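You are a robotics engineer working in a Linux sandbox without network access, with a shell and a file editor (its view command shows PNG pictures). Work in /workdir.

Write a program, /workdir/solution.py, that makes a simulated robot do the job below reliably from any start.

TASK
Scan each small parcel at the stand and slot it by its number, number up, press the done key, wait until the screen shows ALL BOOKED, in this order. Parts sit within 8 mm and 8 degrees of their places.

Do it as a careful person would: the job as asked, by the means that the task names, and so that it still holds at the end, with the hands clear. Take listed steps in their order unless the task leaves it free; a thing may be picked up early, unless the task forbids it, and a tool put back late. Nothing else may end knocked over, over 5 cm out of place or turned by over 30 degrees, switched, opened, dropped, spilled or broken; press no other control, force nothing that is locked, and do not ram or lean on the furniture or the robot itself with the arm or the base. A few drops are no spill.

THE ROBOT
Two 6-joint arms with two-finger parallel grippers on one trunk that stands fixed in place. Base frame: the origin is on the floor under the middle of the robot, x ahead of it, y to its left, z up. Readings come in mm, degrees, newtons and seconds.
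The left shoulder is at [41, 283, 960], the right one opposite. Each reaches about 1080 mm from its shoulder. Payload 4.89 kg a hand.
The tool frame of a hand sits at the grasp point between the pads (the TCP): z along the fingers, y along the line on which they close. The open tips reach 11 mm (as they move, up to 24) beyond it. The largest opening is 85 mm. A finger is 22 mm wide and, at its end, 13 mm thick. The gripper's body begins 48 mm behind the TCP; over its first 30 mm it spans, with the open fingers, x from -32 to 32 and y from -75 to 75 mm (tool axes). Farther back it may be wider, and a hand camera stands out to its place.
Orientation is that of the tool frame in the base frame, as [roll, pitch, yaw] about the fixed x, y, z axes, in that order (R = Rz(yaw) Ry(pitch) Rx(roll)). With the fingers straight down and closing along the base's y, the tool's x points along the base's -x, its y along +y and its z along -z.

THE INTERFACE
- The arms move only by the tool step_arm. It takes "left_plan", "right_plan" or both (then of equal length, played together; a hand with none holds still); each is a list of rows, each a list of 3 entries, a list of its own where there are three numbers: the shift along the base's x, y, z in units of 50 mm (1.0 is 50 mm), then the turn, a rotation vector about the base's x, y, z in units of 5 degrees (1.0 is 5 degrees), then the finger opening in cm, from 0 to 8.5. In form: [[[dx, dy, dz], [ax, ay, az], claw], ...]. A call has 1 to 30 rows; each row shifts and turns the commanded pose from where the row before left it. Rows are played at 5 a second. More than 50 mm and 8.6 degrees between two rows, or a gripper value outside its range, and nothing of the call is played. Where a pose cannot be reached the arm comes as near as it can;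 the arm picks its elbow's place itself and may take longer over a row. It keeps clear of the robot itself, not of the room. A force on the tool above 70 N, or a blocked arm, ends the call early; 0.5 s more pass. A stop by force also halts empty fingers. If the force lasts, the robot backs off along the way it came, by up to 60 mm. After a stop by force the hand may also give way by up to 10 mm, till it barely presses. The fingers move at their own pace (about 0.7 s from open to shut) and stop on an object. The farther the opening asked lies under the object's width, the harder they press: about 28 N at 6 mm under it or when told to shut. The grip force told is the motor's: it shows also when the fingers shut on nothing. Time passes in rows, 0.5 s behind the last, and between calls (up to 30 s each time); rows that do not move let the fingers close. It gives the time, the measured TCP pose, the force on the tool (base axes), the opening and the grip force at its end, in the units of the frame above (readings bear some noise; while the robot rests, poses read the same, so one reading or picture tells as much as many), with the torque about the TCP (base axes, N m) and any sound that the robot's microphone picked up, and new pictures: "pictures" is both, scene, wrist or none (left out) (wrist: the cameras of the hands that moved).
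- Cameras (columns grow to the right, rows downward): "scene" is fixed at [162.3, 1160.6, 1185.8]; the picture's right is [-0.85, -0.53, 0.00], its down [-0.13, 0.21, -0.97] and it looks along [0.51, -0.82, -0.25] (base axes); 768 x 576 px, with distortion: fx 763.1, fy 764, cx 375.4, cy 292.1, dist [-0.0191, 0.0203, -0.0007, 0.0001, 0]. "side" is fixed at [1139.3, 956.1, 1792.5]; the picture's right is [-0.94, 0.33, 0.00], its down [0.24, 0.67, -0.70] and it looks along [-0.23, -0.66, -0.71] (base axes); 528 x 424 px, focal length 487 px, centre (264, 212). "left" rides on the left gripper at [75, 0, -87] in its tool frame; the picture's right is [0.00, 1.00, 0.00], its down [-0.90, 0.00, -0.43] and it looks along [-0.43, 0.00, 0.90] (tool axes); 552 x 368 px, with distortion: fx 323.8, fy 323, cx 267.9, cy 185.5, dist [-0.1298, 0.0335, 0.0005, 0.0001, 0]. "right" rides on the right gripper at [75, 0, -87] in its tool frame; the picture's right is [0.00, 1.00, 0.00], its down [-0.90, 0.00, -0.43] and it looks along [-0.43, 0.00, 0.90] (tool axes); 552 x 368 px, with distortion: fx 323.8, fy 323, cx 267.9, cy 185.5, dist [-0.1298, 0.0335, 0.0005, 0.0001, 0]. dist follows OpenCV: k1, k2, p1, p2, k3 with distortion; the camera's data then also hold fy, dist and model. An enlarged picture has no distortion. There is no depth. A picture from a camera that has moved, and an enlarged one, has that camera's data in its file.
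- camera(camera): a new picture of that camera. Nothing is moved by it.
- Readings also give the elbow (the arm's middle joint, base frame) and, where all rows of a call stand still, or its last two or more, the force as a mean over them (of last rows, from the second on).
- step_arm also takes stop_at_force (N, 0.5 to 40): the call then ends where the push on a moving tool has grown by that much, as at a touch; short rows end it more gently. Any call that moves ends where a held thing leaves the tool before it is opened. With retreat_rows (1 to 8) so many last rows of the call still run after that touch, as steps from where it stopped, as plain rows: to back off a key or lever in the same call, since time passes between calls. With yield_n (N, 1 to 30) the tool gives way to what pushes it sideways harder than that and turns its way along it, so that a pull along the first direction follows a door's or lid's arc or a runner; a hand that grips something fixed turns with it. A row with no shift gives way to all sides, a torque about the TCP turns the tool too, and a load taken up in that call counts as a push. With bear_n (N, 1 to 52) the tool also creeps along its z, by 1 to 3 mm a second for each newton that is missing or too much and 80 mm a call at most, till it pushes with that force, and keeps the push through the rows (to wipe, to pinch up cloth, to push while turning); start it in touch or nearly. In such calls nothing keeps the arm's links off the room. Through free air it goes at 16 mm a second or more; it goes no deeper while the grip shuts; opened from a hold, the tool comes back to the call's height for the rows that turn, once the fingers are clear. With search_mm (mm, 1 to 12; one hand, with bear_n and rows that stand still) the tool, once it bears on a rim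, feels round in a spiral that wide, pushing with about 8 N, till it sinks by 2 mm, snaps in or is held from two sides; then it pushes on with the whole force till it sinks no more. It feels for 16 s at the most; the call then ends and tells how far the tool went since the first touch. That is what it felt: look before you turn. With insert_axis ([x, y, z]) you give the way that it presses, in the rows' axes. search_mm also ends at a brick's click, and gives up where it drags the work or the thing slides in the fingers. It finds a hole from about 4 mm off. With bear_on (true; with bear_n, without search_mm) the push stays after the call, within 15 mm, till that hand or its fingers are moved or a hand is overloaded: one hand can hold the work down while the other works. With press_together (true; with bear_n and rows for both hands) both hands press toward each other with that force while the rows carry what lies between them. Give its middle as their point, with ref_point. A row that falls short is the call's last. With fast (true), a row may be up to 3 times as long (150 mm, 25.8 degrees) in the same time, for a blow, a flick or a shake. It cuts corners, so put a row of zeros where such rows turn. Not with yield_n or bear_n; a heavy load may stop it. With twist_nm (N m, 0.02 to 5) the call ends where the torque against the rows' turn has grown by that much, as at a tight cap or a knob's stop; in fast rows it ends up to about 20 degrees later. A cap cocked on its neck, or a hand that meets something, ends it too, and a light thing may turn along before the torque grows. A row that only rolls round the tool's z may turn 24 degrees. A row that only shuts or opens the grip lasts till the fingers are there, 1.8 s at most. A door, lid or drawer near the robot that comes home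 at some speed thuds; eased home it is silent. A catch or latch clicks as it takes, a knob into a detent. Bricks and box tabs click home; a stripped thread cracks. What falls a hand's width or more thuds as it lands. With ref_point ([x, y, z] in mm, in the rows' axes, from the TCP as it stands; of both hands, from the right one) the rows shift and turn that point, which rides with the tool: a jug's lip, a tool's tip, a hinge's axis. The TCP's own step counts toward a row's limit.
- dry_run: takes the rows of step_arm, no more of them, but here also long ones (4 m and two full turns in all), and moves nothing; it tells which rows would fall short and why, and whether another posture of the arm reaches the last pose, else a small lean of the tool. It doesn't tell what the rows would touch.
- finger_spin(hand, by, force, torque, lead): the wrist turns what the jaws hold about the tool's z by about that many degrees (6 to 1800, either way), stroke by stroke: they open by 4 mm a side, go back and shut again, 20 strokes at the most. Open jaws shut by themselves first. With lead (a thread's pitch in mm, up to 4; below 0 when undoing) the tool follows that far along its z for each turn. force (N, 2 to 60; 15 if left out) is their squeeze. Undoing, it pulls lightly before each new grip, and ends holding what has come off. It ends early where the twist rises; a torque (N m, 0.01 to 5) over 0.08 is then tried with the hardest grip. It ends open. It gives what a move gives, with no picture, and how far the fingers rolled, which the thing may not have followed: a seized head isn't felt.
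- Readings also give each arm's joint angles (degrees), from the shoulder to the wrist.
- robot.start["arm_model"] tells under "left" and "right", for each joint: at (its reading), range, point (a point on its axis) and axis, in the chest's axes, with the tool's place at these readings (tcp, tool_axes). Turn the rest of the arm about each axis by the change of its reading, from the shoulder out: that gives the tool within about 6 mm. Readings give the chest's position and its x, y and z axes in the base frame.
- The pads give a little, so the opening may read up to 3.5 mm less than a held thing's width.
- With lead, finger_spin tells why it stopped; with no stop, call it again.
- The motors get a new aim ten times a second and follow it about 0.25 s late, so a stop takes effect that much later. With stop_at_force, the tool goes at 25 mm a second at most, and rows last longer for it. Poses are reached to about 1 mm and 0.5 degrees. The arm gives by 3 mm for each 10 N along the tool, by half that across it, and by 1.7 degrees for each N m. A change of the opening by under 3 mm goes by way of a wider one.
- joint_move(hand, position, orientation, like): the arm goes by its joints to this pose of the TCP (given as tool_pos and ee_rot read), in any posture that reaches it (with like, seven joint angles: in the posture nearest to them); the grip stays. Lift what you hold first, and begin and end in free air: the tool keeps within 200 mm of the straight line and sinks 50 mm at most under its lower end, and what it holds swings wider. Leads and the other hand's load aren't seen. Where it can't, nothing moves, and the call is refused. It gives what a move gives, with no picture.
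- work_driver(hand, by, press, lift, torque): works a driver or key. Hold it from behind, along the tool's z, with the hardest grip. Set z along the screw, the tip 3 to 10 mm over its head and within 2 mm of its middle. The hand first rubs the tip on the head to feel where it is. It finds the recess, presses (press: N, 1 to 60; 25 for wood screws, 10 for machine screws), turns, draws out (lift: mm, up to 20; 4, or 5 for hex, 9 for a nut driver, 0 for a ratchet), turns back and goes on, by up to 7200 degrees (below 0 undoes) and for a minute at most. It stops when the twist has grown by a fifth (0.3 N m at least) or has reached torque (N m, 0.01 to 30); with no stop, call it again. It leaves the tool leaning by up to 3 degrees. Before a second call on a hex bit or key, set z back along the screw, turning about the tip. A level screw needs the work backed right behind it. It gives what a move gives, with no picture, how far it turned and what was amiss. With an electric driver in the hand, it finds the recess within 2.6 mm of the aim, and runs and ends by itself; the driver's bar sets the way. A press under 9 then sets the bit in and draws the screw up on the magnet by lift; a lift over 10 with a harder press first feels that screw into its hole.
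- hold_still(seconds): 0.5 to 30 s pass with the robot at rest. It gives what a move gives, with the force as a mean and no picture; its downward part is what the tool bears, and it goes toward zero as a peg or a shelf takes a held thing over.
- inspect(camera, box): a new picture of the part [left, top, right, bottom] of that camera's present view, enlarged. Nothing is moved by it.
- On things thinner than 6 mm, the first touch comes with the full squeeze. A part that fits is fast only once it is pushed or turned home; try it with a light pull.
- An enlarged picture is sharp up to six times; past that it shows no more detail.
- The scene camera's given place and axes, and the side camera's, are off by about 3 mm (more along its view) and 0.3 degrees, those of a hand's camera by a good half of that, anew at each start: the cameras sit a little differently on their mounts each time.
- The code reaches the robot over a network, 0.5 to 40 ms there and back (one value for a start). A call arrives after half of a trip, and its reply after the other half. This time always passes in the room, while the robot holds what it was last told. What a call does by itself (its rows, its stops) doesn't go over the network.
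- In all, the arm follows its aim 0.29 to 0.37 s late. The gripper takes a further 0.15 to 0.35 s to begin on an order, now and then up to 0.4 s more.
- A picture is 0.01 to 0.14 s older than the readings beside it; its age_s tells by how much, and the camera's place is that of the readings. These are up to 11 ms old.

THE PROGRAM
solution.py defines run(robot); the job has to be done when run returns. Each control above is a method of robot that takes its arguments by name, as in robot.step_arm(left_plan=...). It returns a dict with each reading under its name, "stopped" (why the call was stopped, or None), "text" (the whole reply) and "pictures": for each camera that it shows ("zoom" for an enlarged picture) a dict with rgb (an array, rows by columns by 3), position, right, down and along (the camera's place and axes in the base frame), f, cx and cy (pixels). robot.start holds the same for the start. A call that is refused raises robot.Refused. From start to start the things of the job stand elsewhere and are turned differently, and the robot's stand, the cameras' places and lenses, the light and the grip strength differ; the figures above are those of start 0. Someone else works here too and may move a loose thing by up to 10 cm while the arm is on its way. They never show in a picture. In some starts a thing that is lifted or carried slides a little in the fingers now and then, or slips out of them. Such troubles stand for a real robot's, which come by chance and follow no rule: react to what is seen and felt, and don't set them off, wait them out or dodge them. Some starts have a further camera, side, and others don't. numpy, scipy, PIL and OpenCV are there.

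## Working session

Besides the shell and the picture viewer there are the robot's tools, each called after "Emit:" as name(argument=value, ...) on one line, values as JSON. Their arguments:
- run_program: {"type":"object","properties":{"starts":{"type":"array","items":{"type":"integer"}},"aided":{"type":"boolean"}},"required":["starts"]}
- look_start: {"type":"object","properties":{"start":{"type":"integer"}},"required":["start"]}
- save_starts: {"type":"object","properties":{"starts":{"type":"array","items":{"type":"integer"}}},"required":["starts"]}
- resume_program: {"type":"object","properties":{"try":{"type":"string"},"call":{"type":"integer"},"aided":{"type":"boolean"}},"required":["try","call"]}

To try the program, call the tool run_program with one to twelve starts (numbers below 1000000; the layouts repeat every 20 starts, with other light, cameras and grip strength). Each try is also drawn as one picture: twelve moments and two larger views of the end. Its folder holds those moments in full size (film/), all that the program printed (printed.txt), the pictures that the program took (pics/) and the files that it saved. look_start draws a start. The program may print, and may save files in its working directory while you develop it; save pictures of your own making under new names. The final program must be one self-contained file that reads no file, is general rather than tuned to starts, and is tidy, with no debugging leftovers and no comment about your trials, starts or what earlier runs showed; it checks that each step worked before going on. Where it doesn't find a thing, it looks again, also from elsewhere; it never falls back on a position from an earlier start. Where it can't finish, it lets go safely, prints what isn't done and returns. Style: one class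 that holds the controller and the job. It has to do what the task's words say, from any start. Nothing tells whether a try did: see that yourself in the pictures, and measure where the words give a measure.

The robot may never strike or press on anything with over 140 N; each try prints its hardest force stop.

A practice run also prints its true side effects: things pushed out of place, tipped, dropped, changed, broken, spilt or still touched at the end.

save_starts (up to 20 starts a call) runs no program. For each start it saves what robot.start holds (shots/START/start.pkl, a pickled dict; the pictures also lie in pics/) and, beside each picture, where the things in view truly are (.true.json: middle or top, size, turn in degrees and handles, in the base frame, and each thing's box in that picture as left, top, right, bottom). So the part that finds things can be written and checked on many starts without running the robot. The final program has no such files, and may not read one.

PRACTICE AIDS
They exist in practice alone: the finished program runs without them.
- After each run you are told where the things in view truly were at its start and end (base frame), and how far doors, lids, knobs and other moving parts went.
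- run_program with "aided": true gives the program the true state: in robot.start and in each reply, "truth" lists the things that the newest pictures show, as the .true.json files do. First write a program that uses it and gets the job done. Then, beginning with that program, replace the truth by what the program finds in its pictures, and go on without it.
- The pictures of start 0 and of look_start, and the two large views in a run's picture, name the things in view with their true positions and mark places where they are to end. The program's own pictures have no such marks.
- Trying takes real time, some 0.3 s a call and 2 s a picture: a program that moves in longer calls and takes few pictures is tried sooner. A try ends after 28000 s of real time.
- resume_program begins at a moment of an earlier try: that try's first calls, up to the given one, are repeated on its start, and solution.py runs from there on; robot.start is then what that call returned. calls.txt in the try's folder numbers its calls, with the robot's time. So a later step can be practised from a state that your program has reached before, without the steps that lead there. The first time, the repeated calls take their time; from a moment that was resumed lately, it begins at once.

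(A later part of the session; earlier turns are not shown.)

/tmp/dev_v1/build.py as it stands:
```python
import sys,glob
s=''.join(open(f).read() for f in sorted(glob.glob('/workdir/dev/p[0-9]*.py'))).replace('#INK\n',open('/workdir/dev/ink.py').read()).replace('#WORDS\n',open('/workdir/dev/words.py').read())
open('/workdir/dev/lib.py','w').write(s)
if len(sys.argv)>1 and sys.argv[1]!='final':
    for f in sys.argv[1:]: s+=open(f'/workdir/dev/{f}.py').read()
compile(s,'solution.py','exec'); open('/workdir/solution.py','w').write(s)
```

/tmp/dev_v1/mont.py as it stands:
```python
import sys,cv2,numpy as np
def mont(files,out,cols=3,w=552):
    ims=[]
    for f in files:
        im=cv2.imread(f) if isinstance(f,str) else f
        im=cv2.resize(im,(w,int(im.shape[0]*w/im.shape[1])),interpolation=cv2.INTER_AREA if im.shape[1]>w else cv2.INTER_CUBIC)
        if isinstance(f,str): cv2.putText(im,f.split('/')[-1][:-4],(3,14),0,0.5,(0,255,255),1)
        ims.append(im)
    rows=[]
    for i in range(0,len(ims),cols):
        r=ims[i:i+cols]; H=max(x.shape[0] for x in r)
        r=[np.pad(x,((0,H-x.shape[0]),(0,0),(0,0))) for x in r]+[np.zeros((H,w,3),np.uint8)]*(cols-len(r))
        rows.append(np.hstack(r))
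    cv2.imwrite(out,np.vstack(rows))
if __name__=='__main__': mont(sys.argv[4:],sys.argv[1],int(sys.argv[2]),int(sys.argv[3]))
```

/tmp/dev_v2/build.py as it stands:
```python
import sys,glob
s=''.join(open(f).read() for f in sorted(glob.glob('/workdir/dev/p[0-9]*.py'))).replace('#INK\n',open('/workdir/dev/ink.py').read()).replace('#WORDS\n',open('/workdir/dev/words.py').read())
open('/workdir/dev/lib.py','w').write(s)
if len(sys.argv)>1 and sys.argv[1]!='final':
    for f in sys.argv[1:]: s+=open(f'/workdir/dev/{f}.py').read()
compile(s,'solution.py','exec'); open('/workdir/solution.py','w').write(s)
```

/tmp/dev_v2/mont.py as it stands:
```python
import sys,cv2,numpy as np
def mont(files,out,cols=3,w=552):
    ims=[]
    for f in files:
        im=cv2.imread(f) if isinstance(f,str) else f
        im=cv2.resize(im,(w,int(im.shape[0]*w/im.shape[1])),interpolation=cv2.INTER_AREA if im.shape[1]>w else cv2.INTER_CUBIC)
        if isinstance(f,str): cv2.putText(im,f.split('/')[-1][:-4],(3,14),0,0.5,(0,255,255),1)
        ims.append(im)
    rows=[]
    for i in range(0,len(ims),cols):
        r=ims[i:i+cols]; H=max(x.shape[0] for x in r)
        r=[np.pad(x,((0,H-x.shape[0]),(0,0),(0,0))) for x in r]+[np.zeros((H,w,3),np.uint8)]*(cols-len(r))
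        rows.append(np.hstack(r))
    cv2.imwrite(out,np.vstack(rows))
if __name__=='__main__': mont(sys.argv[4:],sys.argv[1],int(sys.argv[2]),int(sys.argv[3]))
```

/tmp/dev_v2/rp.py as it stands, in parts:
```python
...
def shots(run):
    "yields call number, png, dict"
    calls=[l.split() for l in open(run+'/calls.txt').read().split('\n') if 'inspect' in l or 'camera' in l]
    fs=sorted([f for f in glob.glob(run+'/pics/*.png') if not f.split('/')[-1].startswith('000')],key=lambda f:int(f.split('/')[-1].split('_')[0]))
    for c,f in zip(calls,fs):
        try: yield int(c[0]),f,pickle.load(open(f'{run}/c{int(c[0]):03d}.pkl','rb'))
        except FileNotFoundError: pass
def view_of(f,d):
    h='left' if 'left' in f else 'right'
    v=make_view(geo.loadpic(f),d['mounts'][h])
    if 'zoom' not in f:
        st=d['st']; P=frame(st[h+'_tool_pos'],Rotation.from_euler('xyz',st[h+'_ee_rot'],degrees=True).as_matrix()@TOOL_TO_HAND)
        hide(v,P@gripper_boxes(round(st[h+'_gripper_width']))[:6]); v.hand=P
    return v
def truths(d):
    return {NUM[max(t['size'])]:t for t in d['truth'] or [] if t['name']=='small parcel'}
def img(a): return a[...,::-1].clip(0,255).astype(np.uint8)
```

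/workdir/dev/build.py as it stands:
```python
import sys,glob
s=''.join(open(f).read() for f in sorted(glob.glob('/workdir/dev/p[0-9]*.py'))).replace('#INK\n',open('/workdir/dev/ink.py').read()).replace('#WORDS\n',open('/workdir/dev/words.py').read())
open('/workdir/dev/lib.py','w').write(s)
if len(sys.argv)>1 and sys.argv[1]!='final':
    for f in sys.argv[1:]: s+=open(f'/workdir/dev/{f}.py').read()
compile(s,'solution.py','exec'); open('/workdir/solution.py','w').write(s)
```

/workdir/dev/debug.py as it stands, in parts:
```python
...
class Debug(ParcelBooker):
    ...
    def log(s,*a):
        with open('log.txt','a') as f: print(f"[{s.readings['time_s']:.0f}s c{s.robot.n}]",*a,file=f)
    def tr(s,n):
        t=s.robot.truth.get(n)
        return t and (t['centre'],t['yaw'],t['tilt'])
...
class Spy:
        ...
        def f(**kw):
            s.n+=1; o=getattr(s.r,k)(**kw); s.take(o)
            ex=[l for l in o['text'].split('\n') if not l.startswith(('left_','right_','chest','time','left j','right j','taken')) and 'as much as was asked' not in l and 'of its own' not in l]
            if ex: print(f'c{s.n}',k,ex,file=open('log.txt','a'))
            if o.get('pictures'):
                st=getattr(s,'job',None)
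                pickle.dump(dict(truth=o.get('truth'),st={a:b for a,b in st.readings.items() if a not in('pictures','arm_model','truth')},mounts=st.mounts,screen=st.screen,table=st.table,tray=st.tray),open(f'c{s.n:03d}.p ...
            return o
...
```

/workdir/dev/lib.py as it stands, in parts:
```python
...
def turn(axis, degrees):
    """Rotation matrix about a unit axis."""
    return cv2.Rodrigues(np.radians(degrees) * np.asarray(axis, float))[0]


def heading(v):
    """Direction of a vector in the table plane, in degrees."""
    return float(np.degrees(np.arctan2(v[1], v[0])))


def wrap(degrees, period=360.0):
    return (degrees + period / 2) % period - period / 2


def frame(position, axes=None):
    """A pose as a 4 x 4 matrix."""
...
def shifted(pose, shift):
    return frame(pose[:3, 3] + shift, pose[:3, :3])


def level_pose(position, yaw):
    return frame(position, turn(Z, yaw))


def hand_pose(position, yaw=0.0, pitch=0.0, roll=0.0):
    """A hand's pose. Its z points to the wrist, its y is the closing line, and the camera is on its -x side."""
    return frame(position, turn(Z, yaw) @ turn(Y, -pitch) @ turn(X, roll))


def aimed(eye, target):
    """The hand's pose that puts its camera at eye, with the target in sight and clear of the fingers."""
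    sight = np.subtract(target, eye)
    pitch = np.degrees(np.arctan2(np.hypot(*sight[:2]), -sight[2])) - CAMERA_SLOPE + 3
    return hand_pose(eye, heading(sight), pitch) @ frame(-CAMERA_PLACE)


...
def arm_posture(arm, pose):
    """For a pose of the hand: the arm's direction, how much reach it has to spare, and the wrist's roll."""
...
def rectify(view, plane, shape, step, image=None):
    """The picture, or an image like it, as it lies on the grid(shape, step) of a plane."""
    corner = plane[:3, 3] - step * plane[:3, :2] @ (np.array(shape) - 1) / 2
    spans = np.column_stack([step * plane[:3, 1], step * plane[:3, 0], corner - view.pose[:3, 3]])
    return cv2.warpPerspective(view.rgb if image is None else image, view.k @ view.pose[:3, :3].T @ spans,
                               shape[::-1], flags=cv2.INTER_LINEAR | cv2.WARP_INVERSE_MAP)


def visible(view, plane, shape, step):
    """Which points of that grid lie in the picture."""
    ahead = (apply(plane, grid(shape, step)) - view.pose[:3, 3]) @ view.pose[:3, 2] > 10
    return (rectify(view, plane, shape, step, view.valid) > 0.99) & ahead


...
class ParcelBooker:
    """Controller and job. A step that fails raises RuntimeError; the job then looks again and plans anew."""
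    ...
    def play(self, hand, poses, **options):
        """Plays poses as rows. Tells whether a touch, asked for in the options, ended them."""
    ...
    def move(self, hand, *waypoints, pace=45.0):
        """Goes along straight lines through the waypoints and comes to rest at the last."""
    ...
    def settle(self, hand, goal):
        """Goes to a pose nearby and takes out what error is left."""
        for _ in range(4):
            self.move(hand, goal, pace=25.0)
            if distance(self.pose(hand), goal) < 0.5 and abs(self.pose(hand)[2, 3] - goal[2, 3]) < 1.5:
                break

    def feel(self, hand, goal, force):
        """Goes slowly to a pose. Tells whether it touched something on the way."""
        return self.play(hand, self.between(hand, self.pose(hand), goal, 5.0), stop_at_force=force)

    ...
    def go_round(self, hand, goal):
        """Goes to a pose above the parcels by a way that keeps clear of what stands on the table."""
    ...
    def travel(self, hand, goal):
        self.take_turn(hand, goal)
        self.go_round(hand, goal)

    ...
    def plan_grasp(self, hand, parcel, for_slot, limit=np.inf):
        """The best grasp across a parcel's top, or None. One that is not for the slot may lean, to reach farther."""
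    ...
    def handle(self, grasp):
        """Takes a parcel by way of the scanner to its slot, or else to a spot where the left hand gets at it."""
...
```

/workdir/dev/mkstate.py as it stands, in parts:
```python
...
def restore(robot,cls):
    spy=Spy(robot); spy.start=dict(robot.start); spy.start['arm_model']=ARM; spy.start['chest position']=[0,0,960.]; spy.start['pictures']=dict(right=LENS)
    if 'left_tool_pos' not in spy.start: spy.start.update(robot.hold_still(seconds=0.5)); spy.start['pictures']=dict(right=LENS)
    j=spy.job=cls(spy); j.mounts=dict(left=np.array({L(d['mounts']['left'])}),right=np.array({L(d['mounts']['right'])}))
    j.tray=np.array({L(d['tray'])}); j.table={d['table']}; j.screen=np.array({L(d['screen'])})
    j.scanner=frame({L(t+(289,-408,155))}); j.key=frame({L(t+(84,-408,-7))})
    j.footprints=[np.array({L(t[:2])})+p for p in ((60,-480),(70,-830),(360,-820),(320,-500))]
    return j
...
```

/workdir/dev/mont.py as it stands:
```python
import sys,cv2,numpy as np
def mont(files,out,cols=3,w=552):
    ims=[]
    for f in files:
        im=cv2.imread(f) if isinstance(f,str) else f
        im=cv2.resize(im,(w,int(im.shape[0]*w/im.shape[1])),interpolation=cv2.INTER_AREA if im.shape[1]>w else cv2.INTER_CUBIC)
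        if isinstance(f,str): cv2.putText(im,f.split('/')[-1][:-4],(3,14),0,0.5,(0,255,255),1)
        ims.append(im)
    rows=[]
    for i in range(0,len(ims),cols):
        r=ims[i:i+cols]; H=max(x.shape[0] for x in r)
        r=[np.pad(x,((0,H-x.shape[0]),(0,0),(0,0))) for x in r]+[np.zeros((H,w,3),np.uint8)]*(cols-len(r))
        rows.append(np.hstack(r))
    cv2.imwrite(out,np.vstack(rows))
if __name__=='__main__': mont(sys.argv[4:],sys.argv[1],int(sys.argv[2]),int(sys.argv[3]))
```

Emit:
resume_program(try="runs/011_start19", call=861, aided=true)

```text
start 19: the program ran to its end; ended at 1537 s after 58 calls; force stops 0; side effects: none; picture: runs/013_start19/film.png
truly, at the start (base frame, mm): small parcel middle [715.0, -25.0, 776.0], turned -144.0 degrees; small parcel middle [782.0, -132.0, 783.0], turned 179.0 degrees; small parcel middle [710.0, -204.0, 780.0], turned 170.0 degrees; small parcel middle [717.0, -284.0, 777.0], turned -177.0 degrees; small parcel middle [723.0, -366.0, 784.0], turned -11.0 degrees; small parcel middle [920.0, -19.0, 781.0], turned -159.0 degrees; small parcel middle [955.0, -117.0, 778.0], turned 9.0 degrees; small parcel middle [866.0, -210.0, 785.0], turned 180.0 degrees; small parcel middle [885.0, -280.0, 782.0], turned 2.0 degrees; small parcel middle [1006.0, -356.0, 779.0], turned -71.0 degrees; done key middle [723.0, 60.0, 764.0], slid to -0.0 (shut 0.0, open 3.0); arrivals screen middle [1125.0, -170.0, 870.0], turned -90.0 degrees
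truly, at the end (base frame, mm): small parcel middle [918.0, 418.0, 795.0], turned 102.0 degrees; small parcel middle [716.0, 398.0, 789.0], turned 180.0 degrees; small parcel middle [869.0, 187.0, 786.0], turned 179.0 degrees; small parcel middle [714.0, 187.0, 783.0], turned -180.0 degrees; small parcel middle [718.0, 327.0, 790.0], turned 0.0 degrees; small parcel middle [873.0, 256.0, 787.0], turned 179.0 degrees; small parcel middle [717.0, 467.0, 784.0], turned -1.0 degrees; small parcel middle [843.0, 82.0, 785.0], turned -109.0 degrees; small parcel middle [798.0, -113.0, 761.0], turned -7.0 degrees; small parcel middle [1036.0, -342.0, 779.0], turned -65.0 degrees; done key middle [723.0, 60.0, 764.0], slid to -0.0 (shut 0.0, open 3.0); arrivals screen middle [1125.0, -170.0, 870.0], turned -90.0 degrees; arrivals notice middle [1056.0, 291.0, 834.0], turned -96.0 degrees; roller holder middle [735.0, 700.0, 755.0], turned -90.0 degrees; track roller middle [735.0, 784.0, 766.0], turned -90.0 degrees
truly, parts that move: done key slides from 0 (shut) to 3 (open) mm: -0 at the start, -0 to -0 on the way, -0 at the end
[1470s c7]   touch [-0.  -1.   6.8]
[1470s c7] touch True [-0.  -1.  -1.2] [-0.4, -0.1, 0.7]
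[1472s c9] arc 15 [0.7 0.7 0.4] [0.0, 0.5, 5.4] ([920.0, 418.0, 802.0], 102.0, 77)
[1474s c11] arc 30 [-0.7 -1.  -0.7] [-0.5, 0.1, -0.1] ([918.0, 418.0, 795.0], 102.0, 90)
[1475s c13] arc 45 [-0.   0.4 -9.9] [-0.1, -0.3, -0.1] ([918.0, 418.0, 795.0], 102.0, 90)
[1477s c15] arc 60 [ -0.3  -0.5 -17.7] [1.0, -0.3, 0.3] ([918.0, 418.0, 795.0], 102.0, 90)
[1479s c17] arc 75 [  0.5   0.6 -26.3] [-0.5, 0.1, -0.9] ([918.0, 418.0, 795.0], 102.0, 90)
[1484s c20] after ([918.0, 418.0, 795.0], 102.0, 90)
[1484s c20] HANDLE 6 right relay cost 0.0 room 10.5 open 66 tilt 0 way 0.0 [  0.  -0. -14.] [743. -43. 816.]
[1490s c23]   approach: update [ 0.2 -0.1  2. ] error [ 0.2 -0.1  2. ] room 10.5 open 66
[1523s c45]   touch [-0.2  0.2  6.8]
[1523s c45] touch True [-0.2  0.2 -1.2] [0.1, 0.4, 0.8]
[1525s c47] arc 15 [ 0.  -0.4 -0.4] [1.2, -3.4, 4.8] ([798.0, -113.0, 768.0], -7.0, 80)
[1526s c49] arc 30 [ 0.3 -0.  -4.1] [0.4, -1.2, 0.1] ([798.0, -113.0, 761.0], -7.0, 90)
[1528s c51] arc 45 [ -0.3  -0.1 -12.5] [0.2, -0.6, 0.6] ([798.0, -113.0, 761.0], -7.0, 90)
[1530s c53] arc 60 [  0.4   0.5 -20.3] [-0.1, -1.0, 0.5] ([798.0, -113.0, 761.0], -7.0, 90)
[1532s c55] arc 75 [ -0.   -2.2 -20. ] [-3.7, -5.1, 12.3] ([798.0, -113.0, 761.0], -7.0, 90)
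[1536s c58] after ([798.0, -113.0, 761.0], -7.0, 90)
```

```bash
cd /workdir; cat > dev/exp1.py <<'EOF'

def true_label(j,n,facing):
    t=j.robot.truth[n]; a=turn(Z,t['yaw'])[:,0]; nn=np.cross(Z,a); nn*=np.sign(nn@facing)
    j.parcels[n].height=t['size'][2]
    return frame(np.array(t['centre'])+nn*t['size'][2]/2,np.column_stack([a,np.cross(nn,a),nn]))
def tip(j,hand,n,e=10,force=4,lean=0,step=3,upto=75,chunkn=30,bear=True):
    p=j.parcels[n]; P=p.pose; nn=P[:3,2]; up=P[:3,1]*np.sign(P[2,1]); k=np.cross(nn,up)
    pivot=P[:3,3]-p.height*nn-21*up
    yaw=heading(-nn); opts=[frame(0,turn(k,lean))@hand_pose(0,yaw+y) for y in (0,180)]
    tips=np.array([(x,y,-24.) for x in (-11,11) for y in (-13,13)])
    def support(R,m):
        c=tips@R[:3,:3].T; h=c@m; return c[h<h.min()+0.5].mean(0)
    c=pivot+42*up+e*nn
    opts=[shifted(R,c-support(R,turn(k,3)@up)) for R in opts]
    H=min(opts,key=lambda H:abs(arm_posture(j.arms[hand],H)[2]))
    j.claws[hand]=0
    j.travel(hand,shifted(H,90*Z)); j.move(hand,shifted(H,25*Z)); j.settle(hand,shifted(H,12*Z))
    t=ParcelBooker.feel(j,hand,shifted(H,-8*Z),2); out=[(j.pose(hand)-H)[:3,3]]
    pose=prev=j.pose(hand); poses=[]
    j.play(hand,[pose]*5,bear_n=force,bear_on=True)
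    for th in np.arange(step/2,upto,step):
        r=pose[:3,3]+support(pose,turn(k,th)@up)-pivot
        pose=shifted(pose,turn(k,step)@r-r); poses.append(pose)
    for i in range(0,len(poses),chunkn):
        here=j.pose(hand); chunk=[shifted(q,(here-prev)[:3,3]*Z) for q in poses[i:i+chunkn]]
        j.play(hand,chunk,**(dict(bear_n=force,bear_on=True) if bear else {})); prev=poses[i:i+chunkn][-1]
        j.robot.camera(camera='scene'); F=np.array(j.readings[hand+'_ft_force'])
        out.append('%d: dz %.1f F %.1f %.1f th %d'%((i+len(chunk))*step,(j.pose(hand)-prev)[2,3],F@nn,F[2],90-j.tr(n)[2]))
    here=j.pose(hand); j.move(hand,shifted(here,-25*nn+8*Z),shifted(here,-45*nn+20*Z),pace=5.); j.move(hand,shifted(here,-45*nn+150*Z))
    j.robot.camera(camera='scene'); j.log(dict(e=e,force=force,lean=lean,step=step),*out,'after',j.tr(n))
    return j.tr(n)[2]<10
def topple(j,hand,n,way):
    t=j.robot.truth[n]; a=turn(Z,t['yaw'])[:,0]; nn=np.cross(Z,a); nn*=np.sign(nn@way)
    c=np.r_[t['centre'][:2],t['foot_top_z'][1]+12]; H=hand_pose(c-50*nn,wrap(heading(nn),180))
    j.parcels[n].pose=None; j.travel(hand,shifted(H,90*Z)); j.move(hand,H); j.move(hand,shifted(H,65*nn),pace=8.); j.move(hand,shifted(H,65*nn+90*Z)); j.robot.camera(camera='scene')
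def setup(robot):
    j=restore(robot,Debug)
    j.robot.camera(camera='scene')
    for n,t in j.robot.truth.items():
        p=j.parcels[n]; p.height=t['size'][2]; p.certainty=np.eye(3)*.01
        if t['tilt']<2: p.pose=level_pose(t['centre'][:2]+[t['foot_top_z'][1]],t['yaw'])
    return j
def run(robot):
    j=setup(robot)
    try:
        j.parcels[4].pose=true_label(j,4,-Y); j.parcels[7].pose=true_label(j,7,X)
        j.handle(j.plan_grasp('right',j.parcels[6],False))
        for kw in (dict(e=12,force=12,step=2,chunkn=8),dict(e=16,force=12,step=2,chunkn=8),dict(e=12,force=12,step=2,chunkn=8,lean=-12),dict(e=10,force=10,step=2,chunkn=8,lean=35),dict(e=12,force=20,step=3,chunkn=30)):
            j.parcels[4].pose=true_label(j,4,-Y)
            if tip(j,'right',4,**kw): topple(j,'right',4,-Y)
    except Exception: j.log('CRASH',traceback.format_exc()[-900:])
    print(open('log.txt').read())
EOF
python3 dev/build.py debug state exp1
```

```text
(no output)
```

Emit:
resume_program(try="runs/011_start19", call=861, aided=true)

```text
start 19: the program ran to its end; ended at 1561 s after 77 calls; force stops 1, the hardest at 79 N; side effects: arrival is still touched; picture: runs/014_start19/film.png
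truly, at the start (base frame, mm): small parcel middle [715.0, -25.0, 776.0], turned -144.0 degrees; small parcel middle [782.0, -132.0, 783.0], turned 179.0 degrees; small parcel middle [710.0, -204.0, 780.0], turned 170.0 degrees; small parcel middle [717.0, -284.0, 777.0], turned -177.0 degrees; small parcel middle [723.0, -366.0, 784.0], turned -11.0 degrees; small parcel middle [920.0, -19.0, 781.0], turned -159.0 degrees; small parcel middle [955.0, -117.0, 778.0], turned 9.0 degrees; small parcel middle [866.0, -210.0, 785.0], turned 180.0 degrees; small parcel middle [885.0, -280.0, 782.0], turned 2.0 degrees; small parcel middle [1006.0, -356.0, 779.0], turned -71.0 degrees; done key middle [723.0, 60.0, 764.0], slid to -0.0 (shut 0.0, open 3.0); arrivals screen middle [1125.0, -170.0, 870.0], turned -90.0 degrees
truly, at the end (base frame, mm): small parcel middle [926.0, 420.0, 795.0], turned 102.0 degrees; small parcel middle [716.0, 398.0, 789.0], turned 180.0 degrees; small parcel middle [869.0, 187.0, 786.0], turned 179.0 degrees; small parcel middle [714.0, 187.0, 783.0], turned -180.0 degrees; small parcel middle [718.0, 327.0, 790.0], turned 0.0 degrees; small parcel middle [873.0, 256.0, 787.0], turned 179.0 degrees; small parcel middle [717.0, 467.0, 784.0], turned -1.0 degrees; small parcel middle [847.0, 83.0, 789.0], turned -108.0 degrees; small parcel middle [803.0, -50.0, 761.0], turned -5.0 degrees; small parcel middle [1036.0, -342.0, 779.0], turned -65.0 degrees; done key middle [723.0, 60.0, 764.0], slid to -0.0 (shut 0.0, open 3.0); arrivals screen middle [1125.0, -170.0, 870.0], turned -90.0 degrees; arrivals notice middle [1056.0, 291.0, 834.0], turned -96.0 degrees; track roller middle [735.0, 728.0, 766.0], turned -90.0 degrees; roller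 holder middle [735.0, 700.0, 755.0], turned -90.0 degrees; track roller middle [735.0, 784.0, 766.0], turned -90.0 degrees
truly, parts that move: done key slides from 0 (shut) to 3 (open) mm: -0 at the start, -0 to -0 on the way, -0 at the end
[1458s c1] HANDLE 6 right relay cost 0.0 room 10.5 open 66 tilt 0 way 0.0 [  0.  -0. -14.] [743. -43. 816.]
[1465s c4]   approach: update [ 0.5 -0.   2. ] error [ 0.5 -0.   2. ] room 10.5 open 66
[1478s c12]   hold True [ 0.4 -1.1 12.6] change [-1.2 -1.   0.2] [-0.2 -0.1 -0. ]
[1519s c43] {'e': 12, 'force': 12, 'lean': 0, 'step': 2} [-0.2 -0.2 -0.3] 16: dz 0.3 F 2.6 13.3 th 12 32: dz 1.0 F -0.2 10.6 th 29 48: dz -4.6 F 0.1 0.2 th 1 64: dz -29.2 F 9.6 17.0 th 0 74: dz -23.3 F 9.1 15.2 th 0 after ([798.0, -123.0, 761.0], -5.0, 90)
[1542s c61] {'e': 16, 'force': 12, 'lean': 0, 'step': 2} [ 0.1  0.1 -0.1] 16: dz -2.5 F 2.3 11.3 th 0 32: dz -1.8 F 6.7 13.4 th 1 48: dz 2.1 F 6.5 14.5 th 0 64: dz 9.3 F 4.4 12.8 th 0 74: dz 15.0 F 2.0 13.5 th 0 after ([804.0, -51.0, 761.0], -4.0, 90)
c77 step_arm ['stops so far: 1, the hardest at 79 N', 'stopped in row 3 (right hand): the force on the tool passed its limit at 79 N (the readings are from after the stop); the commanded pose is now the measured one']
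[1561s c77] CRASH Traceback (most recent call last):
  File "solution.py", line 1534, in run
    if tip(j,'right',4,**kw): topple(j,'right',4,-Y)
       ~~~^^^^^^^^^^^^^^^^^^
  File "solution.py", line 1513, in tip
    here=j.pose(hand); j.move(hand,shifted(here,-25*nn+8*Z),shifted(here,-45*nn+20*Z),pace=5.); j.move(hand,shifted(here,-45*nn+150*Z))
                       ~~~~~~^^^^^^^^^^^^^^^^^^^^^^^^^^^^^^^^^^^^^^^^^^^^^^^^^^^^^^^^^^^^^^^^^
  File "solution.py", line 792, in move
    self.play(hand, poses[1:] + poses[-1:])
    ~~~~~~~~~^^^^^^^^^^^^^^^^^^^^^^^^^^^^^^
  File "solution.py", line 784, in play
    raise RuntimeError(f"the {hand} arm was stopped: {reply['stopped']}")
RuntimeError: the right arm was stopped: stopped in row 3 (right hand): the force on the tool passed its limit at 79 N (the readings are from after the stop); the commanded pose is now the measured one
```

```bash
cd /workdir; python3 - <<'EOF'
s=open('dev/exp1.py').read()
i=s.index('def run(robot)')
s=s[:i]+'''def run(robot):
    j=setup(robot)
    try:
        j.parcels[4].pose=true_label(j,4,-Y); j.parcels[7].pose=true_label(j,7,X)
        j.free_spot=lambda h: level_pose((720,-330,j.table),0)
        j.handle(j.plan_grasp('right',j.parcels[6],False))
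        j.go_round('right',hand_pose((800,-200,1000))); j.go_round('left',aimed(np.array([540,-30,880.]),np.array([800,-70,790.])))
        j.take_turn=lambda *a: None
        j.shot=lambda: j.robot.inspect(camera='left',box=[200,110,340,230])
        tip(j,'right',4,e=12,force=8,step=2,chunkn=3,upto=66)
    except Exception: j.log('CRASH',traceback.format_exc()[-900:])
    print(open('log.txt').read())
'''
s=s.replace("j.robot.camera(camera='scene'); F=","j.shot(); F=")
open('dev/exp1.py','w').write(s)
EOF
python3 dev/build.py debug state exp1
```

```text
(no output)
```

Emit:
resume_program(try="runs/011_start19", call=861, aided=true)

```text
start 19: the program ran to its end; ended at 1529 s after 58 calls; force stops 0; side effects: none; picture: runs/015_start19/film.png
truly, at the start (base frame, mm): small parcel middle [715.0, -25.0, 776.0], turned -144.0 degrees; small parcel middle [782.0, -132.0, 783.0], turned 179.0 degrees; small parcel middle [710.0, -204.0, 780.0], turned 170.0 degrees; small parcel middle [717.0, -284.0, 777.0], turned -177.0 degrees; small parcel middle [723.0, -366.0, 784.0], turned -11.0 degrees; small parcel middle [920.0, -19.0, 781.0], turned -159.0 degrees; small parcel middle [955.0, -117.0, 778.0], turned 9.0 degrees; small parcel middle [866.0, -210.0, 785.0], turned 180.0 degrees; small parcel middle [885.0, -280.0, 782.0], turned 2.0 degrees; small parcel middle [1006.0, -356.0, 779.0], turned -71.0 degrees; done key middle [723.0, 60.0, 764.0], slid to -0.0 (shut 0.0, open 3.0); arrivals screen middle [1125.0, -170.0, 870.0], turned -90.0 degrees
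truly, at the end (base frame, mm): small parcel middle [926.0, 420.0, 795.0], turned 102.0 degrees; small parcel middle [716.0, 398.0, 789.0], turned 180.0 degrees; small parcel middle [869.0, 187.0, 786.0], turned 179.0 degrees; small parcel middle [714.0, 187.0, 783.0], turned -180.0 degrees; small parcel middle [718.0, 327.0, 790.0], turned 0.0 degrees; small parcel middle [873.0, 256.0, 787.0], turned 179.0 degrees; small parcel middle [717.0, 467.0, 784.0], turned -1.0 degrees; small parcel middle [720.0, -331.0, 785.0], turned -180.0 degrees; small parcel middle [795.0, -122.0, 761.0], turned -10.0 degrees; small parcel middle [1036.0, -342.0, 779.0], turned -65.0 degrees; done key middle [723.0, 60.0, 764.0], slid to -0.0 (shut 0.0, open 3.0); arrivals screen middle [1125.0, -170.0, 870.0], turned -90.0 degrees; arrivals notice middle [1056.0, 291.0, 834.0], turned -96.0 degrees
truly, parts that move: done key slides from 0 (shut) to 3 (open) mm: -0 at the start, -0 to -0 on the way, -0 at the end
[1458s c1] HANDLE 6 right relay cost 0.0 room 10.5 open 66 tilt 0 way 0.0 [  0.  -0. -14.] [743. -43. 816.]
[1465s c4]   approach: update [0.8 0.  1.7] error [0.8 0.  1.7] room 10.5 open 66
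[1529s c58] {'e': 12, 'force': 8, 'lean': 0, 'step': 2} [ 0.2 -0.1  1. ] 6: dz -1.0 F 3.9 8.5 th 1 12: dz 0.1 F 3.1 8.9 th 10 18: dz -0.1 F 1.8 8.0 th 14 24: dz 0.0 F 0.6 8.4 th 20 30: dz 0.6 F -0.0 7.9 th 26 36: dz 0.7 F -1.2 7.8 th 31 42: dz 1.1 F -1.2 5.5 th 37 48: dz 0.3 F -2.1 5.5 th 45 54: dz -3.7 F 0.0 -0.1 th 0 60: dz -14.3 F 0.5 -0.1 th 0 66: dz -26.0 F 0.5 0.2 th 0 after ([795.0, -122.0, 761.0], -10.0, 90)
```

```bash
cd /workdir; python3 - <<'EOF'
import sys,glob; sys.path.insert(0,'dev')
import cv2,numpy as np
from mont import mont
fs=sorted(glob.glob('runs/015_start19/pics/*zoom*.png'),key=lambda f:int(f.split('/')[-1].split('_')[0]))
mont([cv2.convertScaleAbs(cv2.imread(f)[::-1,::-1],alpha=1.5) for f in fs],'pics/tip.png',4,340)
EOF
```

```text
(no output)
```

View /workdir/pics/tip.png

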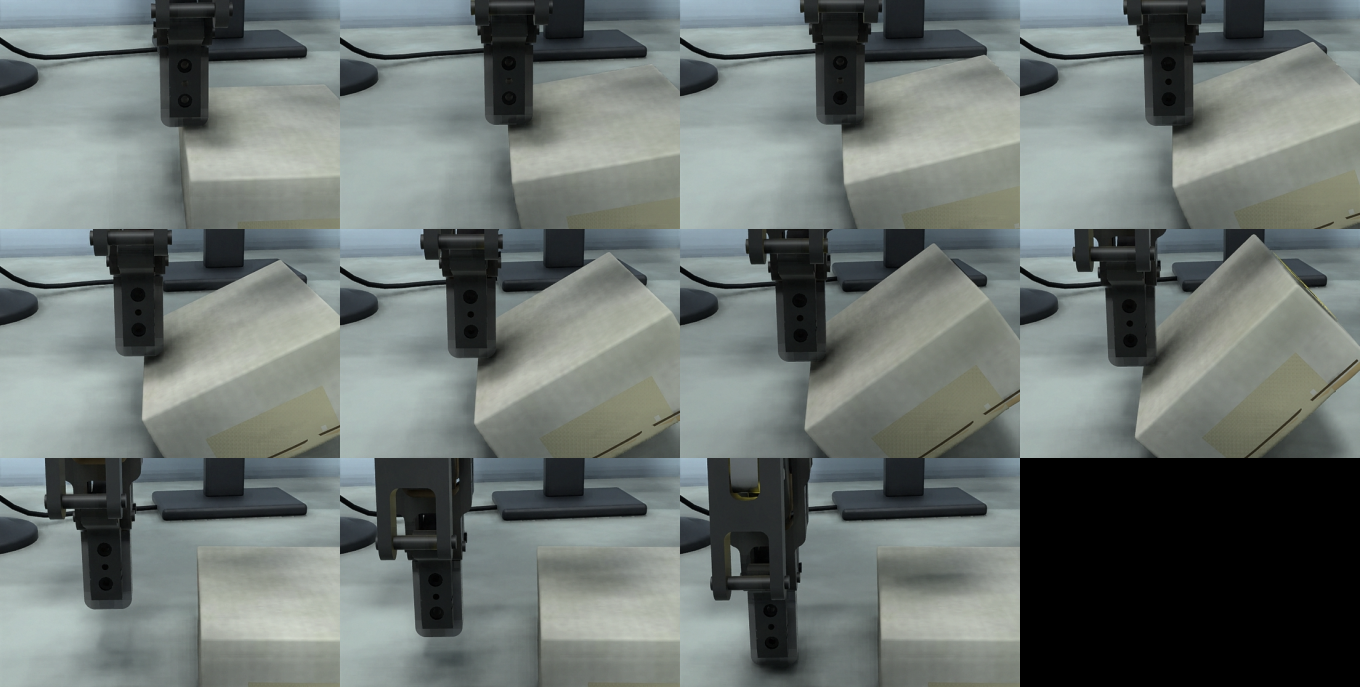

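```bash
cd /workdir; python3 - <<'EOF'
s=open('dev/exp1.py').read()
s=s.replace('''        pose=shifted(pose,turn(k,step)@r-r); poses.append(pose)''','''        pose=shifted(pose,turn(k,step)@r-r) if th>amax else frame(pivot)@frame(0,turn(k,step))@frame(-pivot)@pose; poses.append(pose)''').replace('bear=True)','bear=True,amax=45)')
s=s.replace("dict(e=e,force=force,lean=lean,step=step)","dict(e=e,force=force,amax=amax,step=step)")
s=s.replace("chunk=[shifted(q,(here-prev)[:3,3]*Z) for q in poses[i:i+chunkn]]","chunk=[shifted(q,(here-prev)[:3,3]) for q in poses[i:i+chunkn]]")
s=s.replace("shifted(here,-25*nn+8*Z),shifted(here,-45*nn+20*Z),pace=5.); j.move(hand,shifted(here,-45*nn+150*Z))","shifted(here,-15*nn+15*Z),shifted(here,-25*nn+40*Z),pace=5.); j.move(hand,shifted(here,-25*nn+150*Z))")
s=s.replace("j.parcels[n].pose=None; j.travel(hand,shifted(H,90*Z)); j.move(hand,H); j.move(hand,shifted(H,65*nn),pace=8.); j.move(hand,shifted(H,65*nn+90*Z))","j.parcels[n].pose=None; j.travel(hand,shifted(H,90*Z)); j.move(hand,H); j.move(hand,shifted(H,65*nn),pace=8.); j.move(hand,shifted(H,65*nn+90*Z))")
i=s.index('def run(robot)')
s=s[:i]+'''def run(robot):
    j=setup(robot)
    try:
        j.parcels[4].pose=true_label(j,4,-Y); j.parcels[7].pose=true_label(j,7,X)
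        j.free_spot=lambda h: level_pose((720,-370,j.table),0)
        j.handle(j.plan_grasp('right',j.parcels[6],False))
        j.shot=lambda: j.robot.camera(camera='scene')
        for kw in (dict(e=20,force=8,step=2.5,chunkn=6),dict(e=20,force=8,step=2.5,chunkn=30),dict(e=26,force=8,step=2.5,chunkn=30),dict(e=14,force=8,step=2.5,chunkn=30),dict(e=22,force=8,step=2.5,chunkn=30,amax=28),dict(e=22,force=5,step=2.5,chunkn=30,amax=38)):
            j.parcels[4].pose=true_label(j,4,-Y)
            if tip(j,'right',4,**kw): topple(j,'right',4,-Y)
    except Exception: j.log('CRASH',traceback.format_exc()[-500:])
    print(open('log.txt').read())
'''
open('dev/exp1.py','w').write(s)
EOF
python3 dev/build.py debug state exp1
```

```text
(no output)
```

Emit:
resume_program(try="runs/011_start19", call=861, aided=true)

```text
start 19: the program ran to its end; ended at 1504 s after 33 calls; force stops 0; side effects: arrival is still touched; picture: runs/016_start19/film.png
truly, at the start (base frame, mm): small parcel middle [715.0, -25.0, 776.0], turned -144.0 degrees; small parcel middle [782.0, -132.0, 783.0], turned 179.0 degrees; small parcel middle [710.0, -204.0, 780.0], turned 170.0 degrees; small parcel middle [717.0, -284.0, 777.0], turned -177.0 degrees; small parcel middle [723.0, -366.0, 784.0], turned -11.0 degrees; small parcel middle [920.0, -19.0, 781.0], turned -159.0 degrees; small parcel middle [955.0, -117.0, 778.0], turned 9.0 degrees; small parcel middle [866.0, -210.0, 785.0], turned 180.0 degrees; small parcel middle [885.0, -280.0, 782.0], turned 2.0 degrees; small parcel middle [1006.0, -356.0, 779.0], turned -71.0 degrees; done key middle [723.0, 60.0, 764.0], slid to -0.0 (shut 0.0, open 3.0); arrivals screen middle [1125.0, -170.0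, 870.0], turned -90.0 degrees
truly, at the end (base frame, mm): small parcel middle [926.0, 420.0, 795.0], turned 102.0 degrees; small parcel middle [716.0, 398.0, 789.0], turned 180.0 degrees; small parcel middle [869.0, 187.0, 786.0], turned 179.0 degrees; small parcel middle [714.0, 187.0, 783.0], turned -180.0 degrees; small parcel middle [718.0, 327.0, 790.0], turned 0.0 degrees; small parcel middle [873.0, 256.0, 787.0], turned 179.0 degrees; small parcel middle [717.0, 467.0, 784.0], turned -1.0 degrees; small parcel middle [719.0, -370.0, 785.0], turned 180.0 degrees; small parcel middle [801.0, -102.0, 781.0], turned -4.0 degrees; small parcel middle [1036.0, -342.0, 779.0], turned -65.0 degrees; done key middle [723.0, 60.0, 764.0], slid to -0.0 (shut 0.0, open 3.0); arrivals screen middle [1125.0, -170.0, 870.0], turned -90.0 degrees; track roller middle [735.0, 616.0, 766.0], turned -90.0 degrees; track roller middle [735.0, 672.0, 766.0], turned -90.0 degrees; track roller middle [735.0, 728.0, 766.0], turned -90.0 degrees; roller holder middle [735.0, 700.0, 755.0], turned -90.0 degrees
truly, parts that move: done key slides from 0 (shut) to 3 (open) mm: -0 at the start, -0 to -0 on the way, -0 at the end
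[1458s c1] HANDLE 6 right relay cost 0.0 room 10.5 open 66 tilt 0 way 0.0 [  0.  -0. -14.] [743. -43. 816.]
[1465s c4]   approach: update [ 0.6 -0.   2. ] error [ 0.6 -0.   2. ] room 10.5 open 66
c31 step_arm ['right hand out of reach, approached as far as the arm can: row 3 (row 3: joint 3 at its end (1 is at the shoulder); short by 2.0 mm and 2.0 degrees)']
[1504s c33] CRASH ^
  File "solution.py", line 778, in play
    reply = self.robot.step_arm(**{f"{hand}_plan": rows[first:first + 30]}, **options)
  File "solution.py", line 1461, in f
    s.n+=1; o=getattr(s.r,k)(**kw); s.take(o)
              ~~~~~~~~~~~~~~^^^^^^
    return self._answer()
           ~~~~~~~~~~~~^^
Refused: row 1 steps farther than a row can; nothing moved
```

```bash
cd /workdir; sed -i "s/if tip(j,'right',4,\*\*kw)/if tip(j,'left',4,**kw)/" dev/exp1.py; python3 dev/build.py debug state exp1
```

```text
(no output)
```

Emit:
resume_program(try="runs/011_start19", call=861, aided=true)

```text
start 19: the program ran to its end; ended at 1637 s after 102 calls; force stops 0; side effects: none; picture: runs/017_start19/film.png
truly, at the start (base frame, mm): small parcel middle [715.0, -25.0, 776.0], turned -144.0 degrees; small parcel middle [782.0, -132.0, 783.0], turned 179.0 degrees; small parcel middle [710.0, -204.0, 780.0], turned 170.0 degrees; small parcel middle [717.0, -284.0, 777.0], turned -177.0 degrees; small parcel middle [723.0, -366.0, 784.0], turned -11.0 degrees; small parcel middle [920.0, -19.0, 781.0], turned -159.0 degrees; small parcel middle [955.0, -117.0, 778.0], turned 9.0 degrees; small parcel middle [866.0, -210.0, 785.0], turned 180.0 degrees; small parcel middle [885.0, -280.0, 782.0], turned 2.0 degrees; small parcel middle [1006.0, -356.0, 779.0], turned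 -71.0 degrees; done key middle [723.0, 60.0, 764.0], slid to -0.0 (shut 0.0, open 3.0); arrivals screen middle [1125.0, -170.0, 870.0], turned -90.0 degrees
truly, at the end (base frame, mm): small parcel middle [926.0, 420.0, 795.0], turned 102.0 degrees; small parcel middle [716.0, 398.0, 789.0], turned 180.0 degrees; small parcel middle [869.0, 187.0, 786.0], turned 179.0 degrees; small parcel middle [714.0, 187.0, 783.0], turned -180.0 degrees; small parcel middle [718.0, 327.0, 790.0], turned 0.0 degrees; small parcel middle [873.0, 256.0, 787.0], turned 179.0 degrees; small parcel middle [717.0, 467.0, 784.0], turned -1.0 degrees; small parcel middle [720.0, -370.0, 785.0], turned 180.0 degrees; small parcel middle [808.0, -66.0, 782.0], turned -5.0 degrees; small parcel middle [1036.0, -342.0, 779.0], turned -65.0 degrees; done key middle [723.0, 60.0, 764.0], slid to -0.0 (shut 0.0, open 3.0); arrivals screen middle [1125.0, -170.0, 870.0], turned -90.0 degrees; arrivals notice middle [1056.0, 291.0, 834.0], turned -96.0 degrees
truly, parts that move: done key slides from 0 (shut) to 3 (open) mm: -0 at the start, -0 to -0 on the way, -0 at the end
[1458s c1] HANDLE 6 right relay cost 0.0 room 10.5 open 66 tilt 0 way 0.0 [  0.  -0. -14.] [743. -43. 816.]
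[1465s c4]   approach: update [ 0.5 -0.3  2. ] error [ 0.5 -0.3  2. ] room 10.5 open 66
[1517s c40] {'e': 20, 'force': 8, 'amax': 45, 'step': 2.5} [-0.2  0.1 -0.1] 15: dz -0.2 F -0.7 9.4 th 15 30: dz -0.5 F -1.7 9.2 th 30 45: dz -1.3 F -2.6 8.4 th 46 60: dz -7.1 F -1.2 0.8 th 70 75: dz -14.7 F -2.9 11.2 th 90 after ([803.0, -76.0, 782.0], -7.0, 0)
[1557s c58] {'e': 20, 'force': 8, 'amax': 45, 'step': 2.5} [-0.  -0.7 -7.3] 75: dz -34.8 F 9.3 21.2 th 29 after ([802.0, -90.0, 761.0], -8.0, 90)
[1577s c69] {'e': 26, 'force': 8, 'amax': 45, 'step': 2.5} [ 0.  -0.4 -0.2] 75: dz -20.6 F 0.2 0.2 th 0 after ([805.0, -102.0, 761.0], -4.0, 90)
[1596s c79] {'e': 14, 'force': 8, 'amax': 45, 'step': 2.5} [-0.1 -0.1 -0.2] 75: dz -9.2 F 8.8 19.4 th 0 after ([801.0, -110.0, 761.0], -8.0, 90)
[1619s c92] {'e': 22, 'force': 8, 'amax': 28, 'step': 2.5} [ 0.8  0.6 -0.2] 75: dz -21.3 F 0.2 7.9 th 0 after ([803.0, -119.0, 761.0], -5.0, 90)
[1637s c102] {'e': 22, 'force': 5, 'amax': 38, 'step': 2.5} [-0.8  0.4 -0.3] 75: dz -8.7 F -0.3 -0.9 th -69 after ([808.0, -66.0, 782.0], -5.0, 180)
```

```bash
cd /workdir; cat > dev/body.py <<'EOF'
import sys; sys.path.insert(0,'/workdir/dev')
from rp import *
def cases():
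    for run,n,c0,c1,cen,yaw,H,top in (('011_start19',7,86,161,(928,419),111,72,816),('011_start19',6,642,715,(751,-143),179,90,786),('011_start19',8,799,862,(988,-147),-40,78,783),('010_start19',8,573,609,(1087,-327),-69,78,783)):
        V=[]
        for c,f,d in shots('/workdir/runs/'+run):
            if c0<=c<=c1 and 'scene' not in f and 'zoom' not in f:
                v=view_of(f,d); v.c=c; v.T=truths(d)
                if visible(v,frame((*cen,top)),(7,7),25.).all(): V.append(v)
        yield n,np.array([*cen,top],float),yaw,H,V
if __name__=='__main__':
    ims=[]
    for n,cen,yaw,H,V in cases():
        print(n,[(v.c,(v.pose[:3,3]-cen).round()) for v in V])
        for v in (V*5)[:5]: ims.append(img(rectify(v,frame(cen),(300,300),1.0)*1.3))
    mont(ims,'/workdir/pics/body.png',5,280)
EOF
python3 dev/body.py
```

```text
7 [(90, array([-193.,  -18.,  289.])), (92, array([-291.,  -18.,  289.]))]
6 [(688, array([-198.,   33.,  365.])), (706, array([-189.,  -92.,  366.])), (715, array([-191.,   99.,  365.]))]
8 [(803, array([-246.,   51.,  322.])), (805, array([-346.,   51.,  321.])), (837, array([-268.,   36.,  355.])), (855, array([-259.,  -95.,  357.]))]
8 [(580, array([-366.,   -3.,  353.])), (598, array([-356., -234.,  353.]))]
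```

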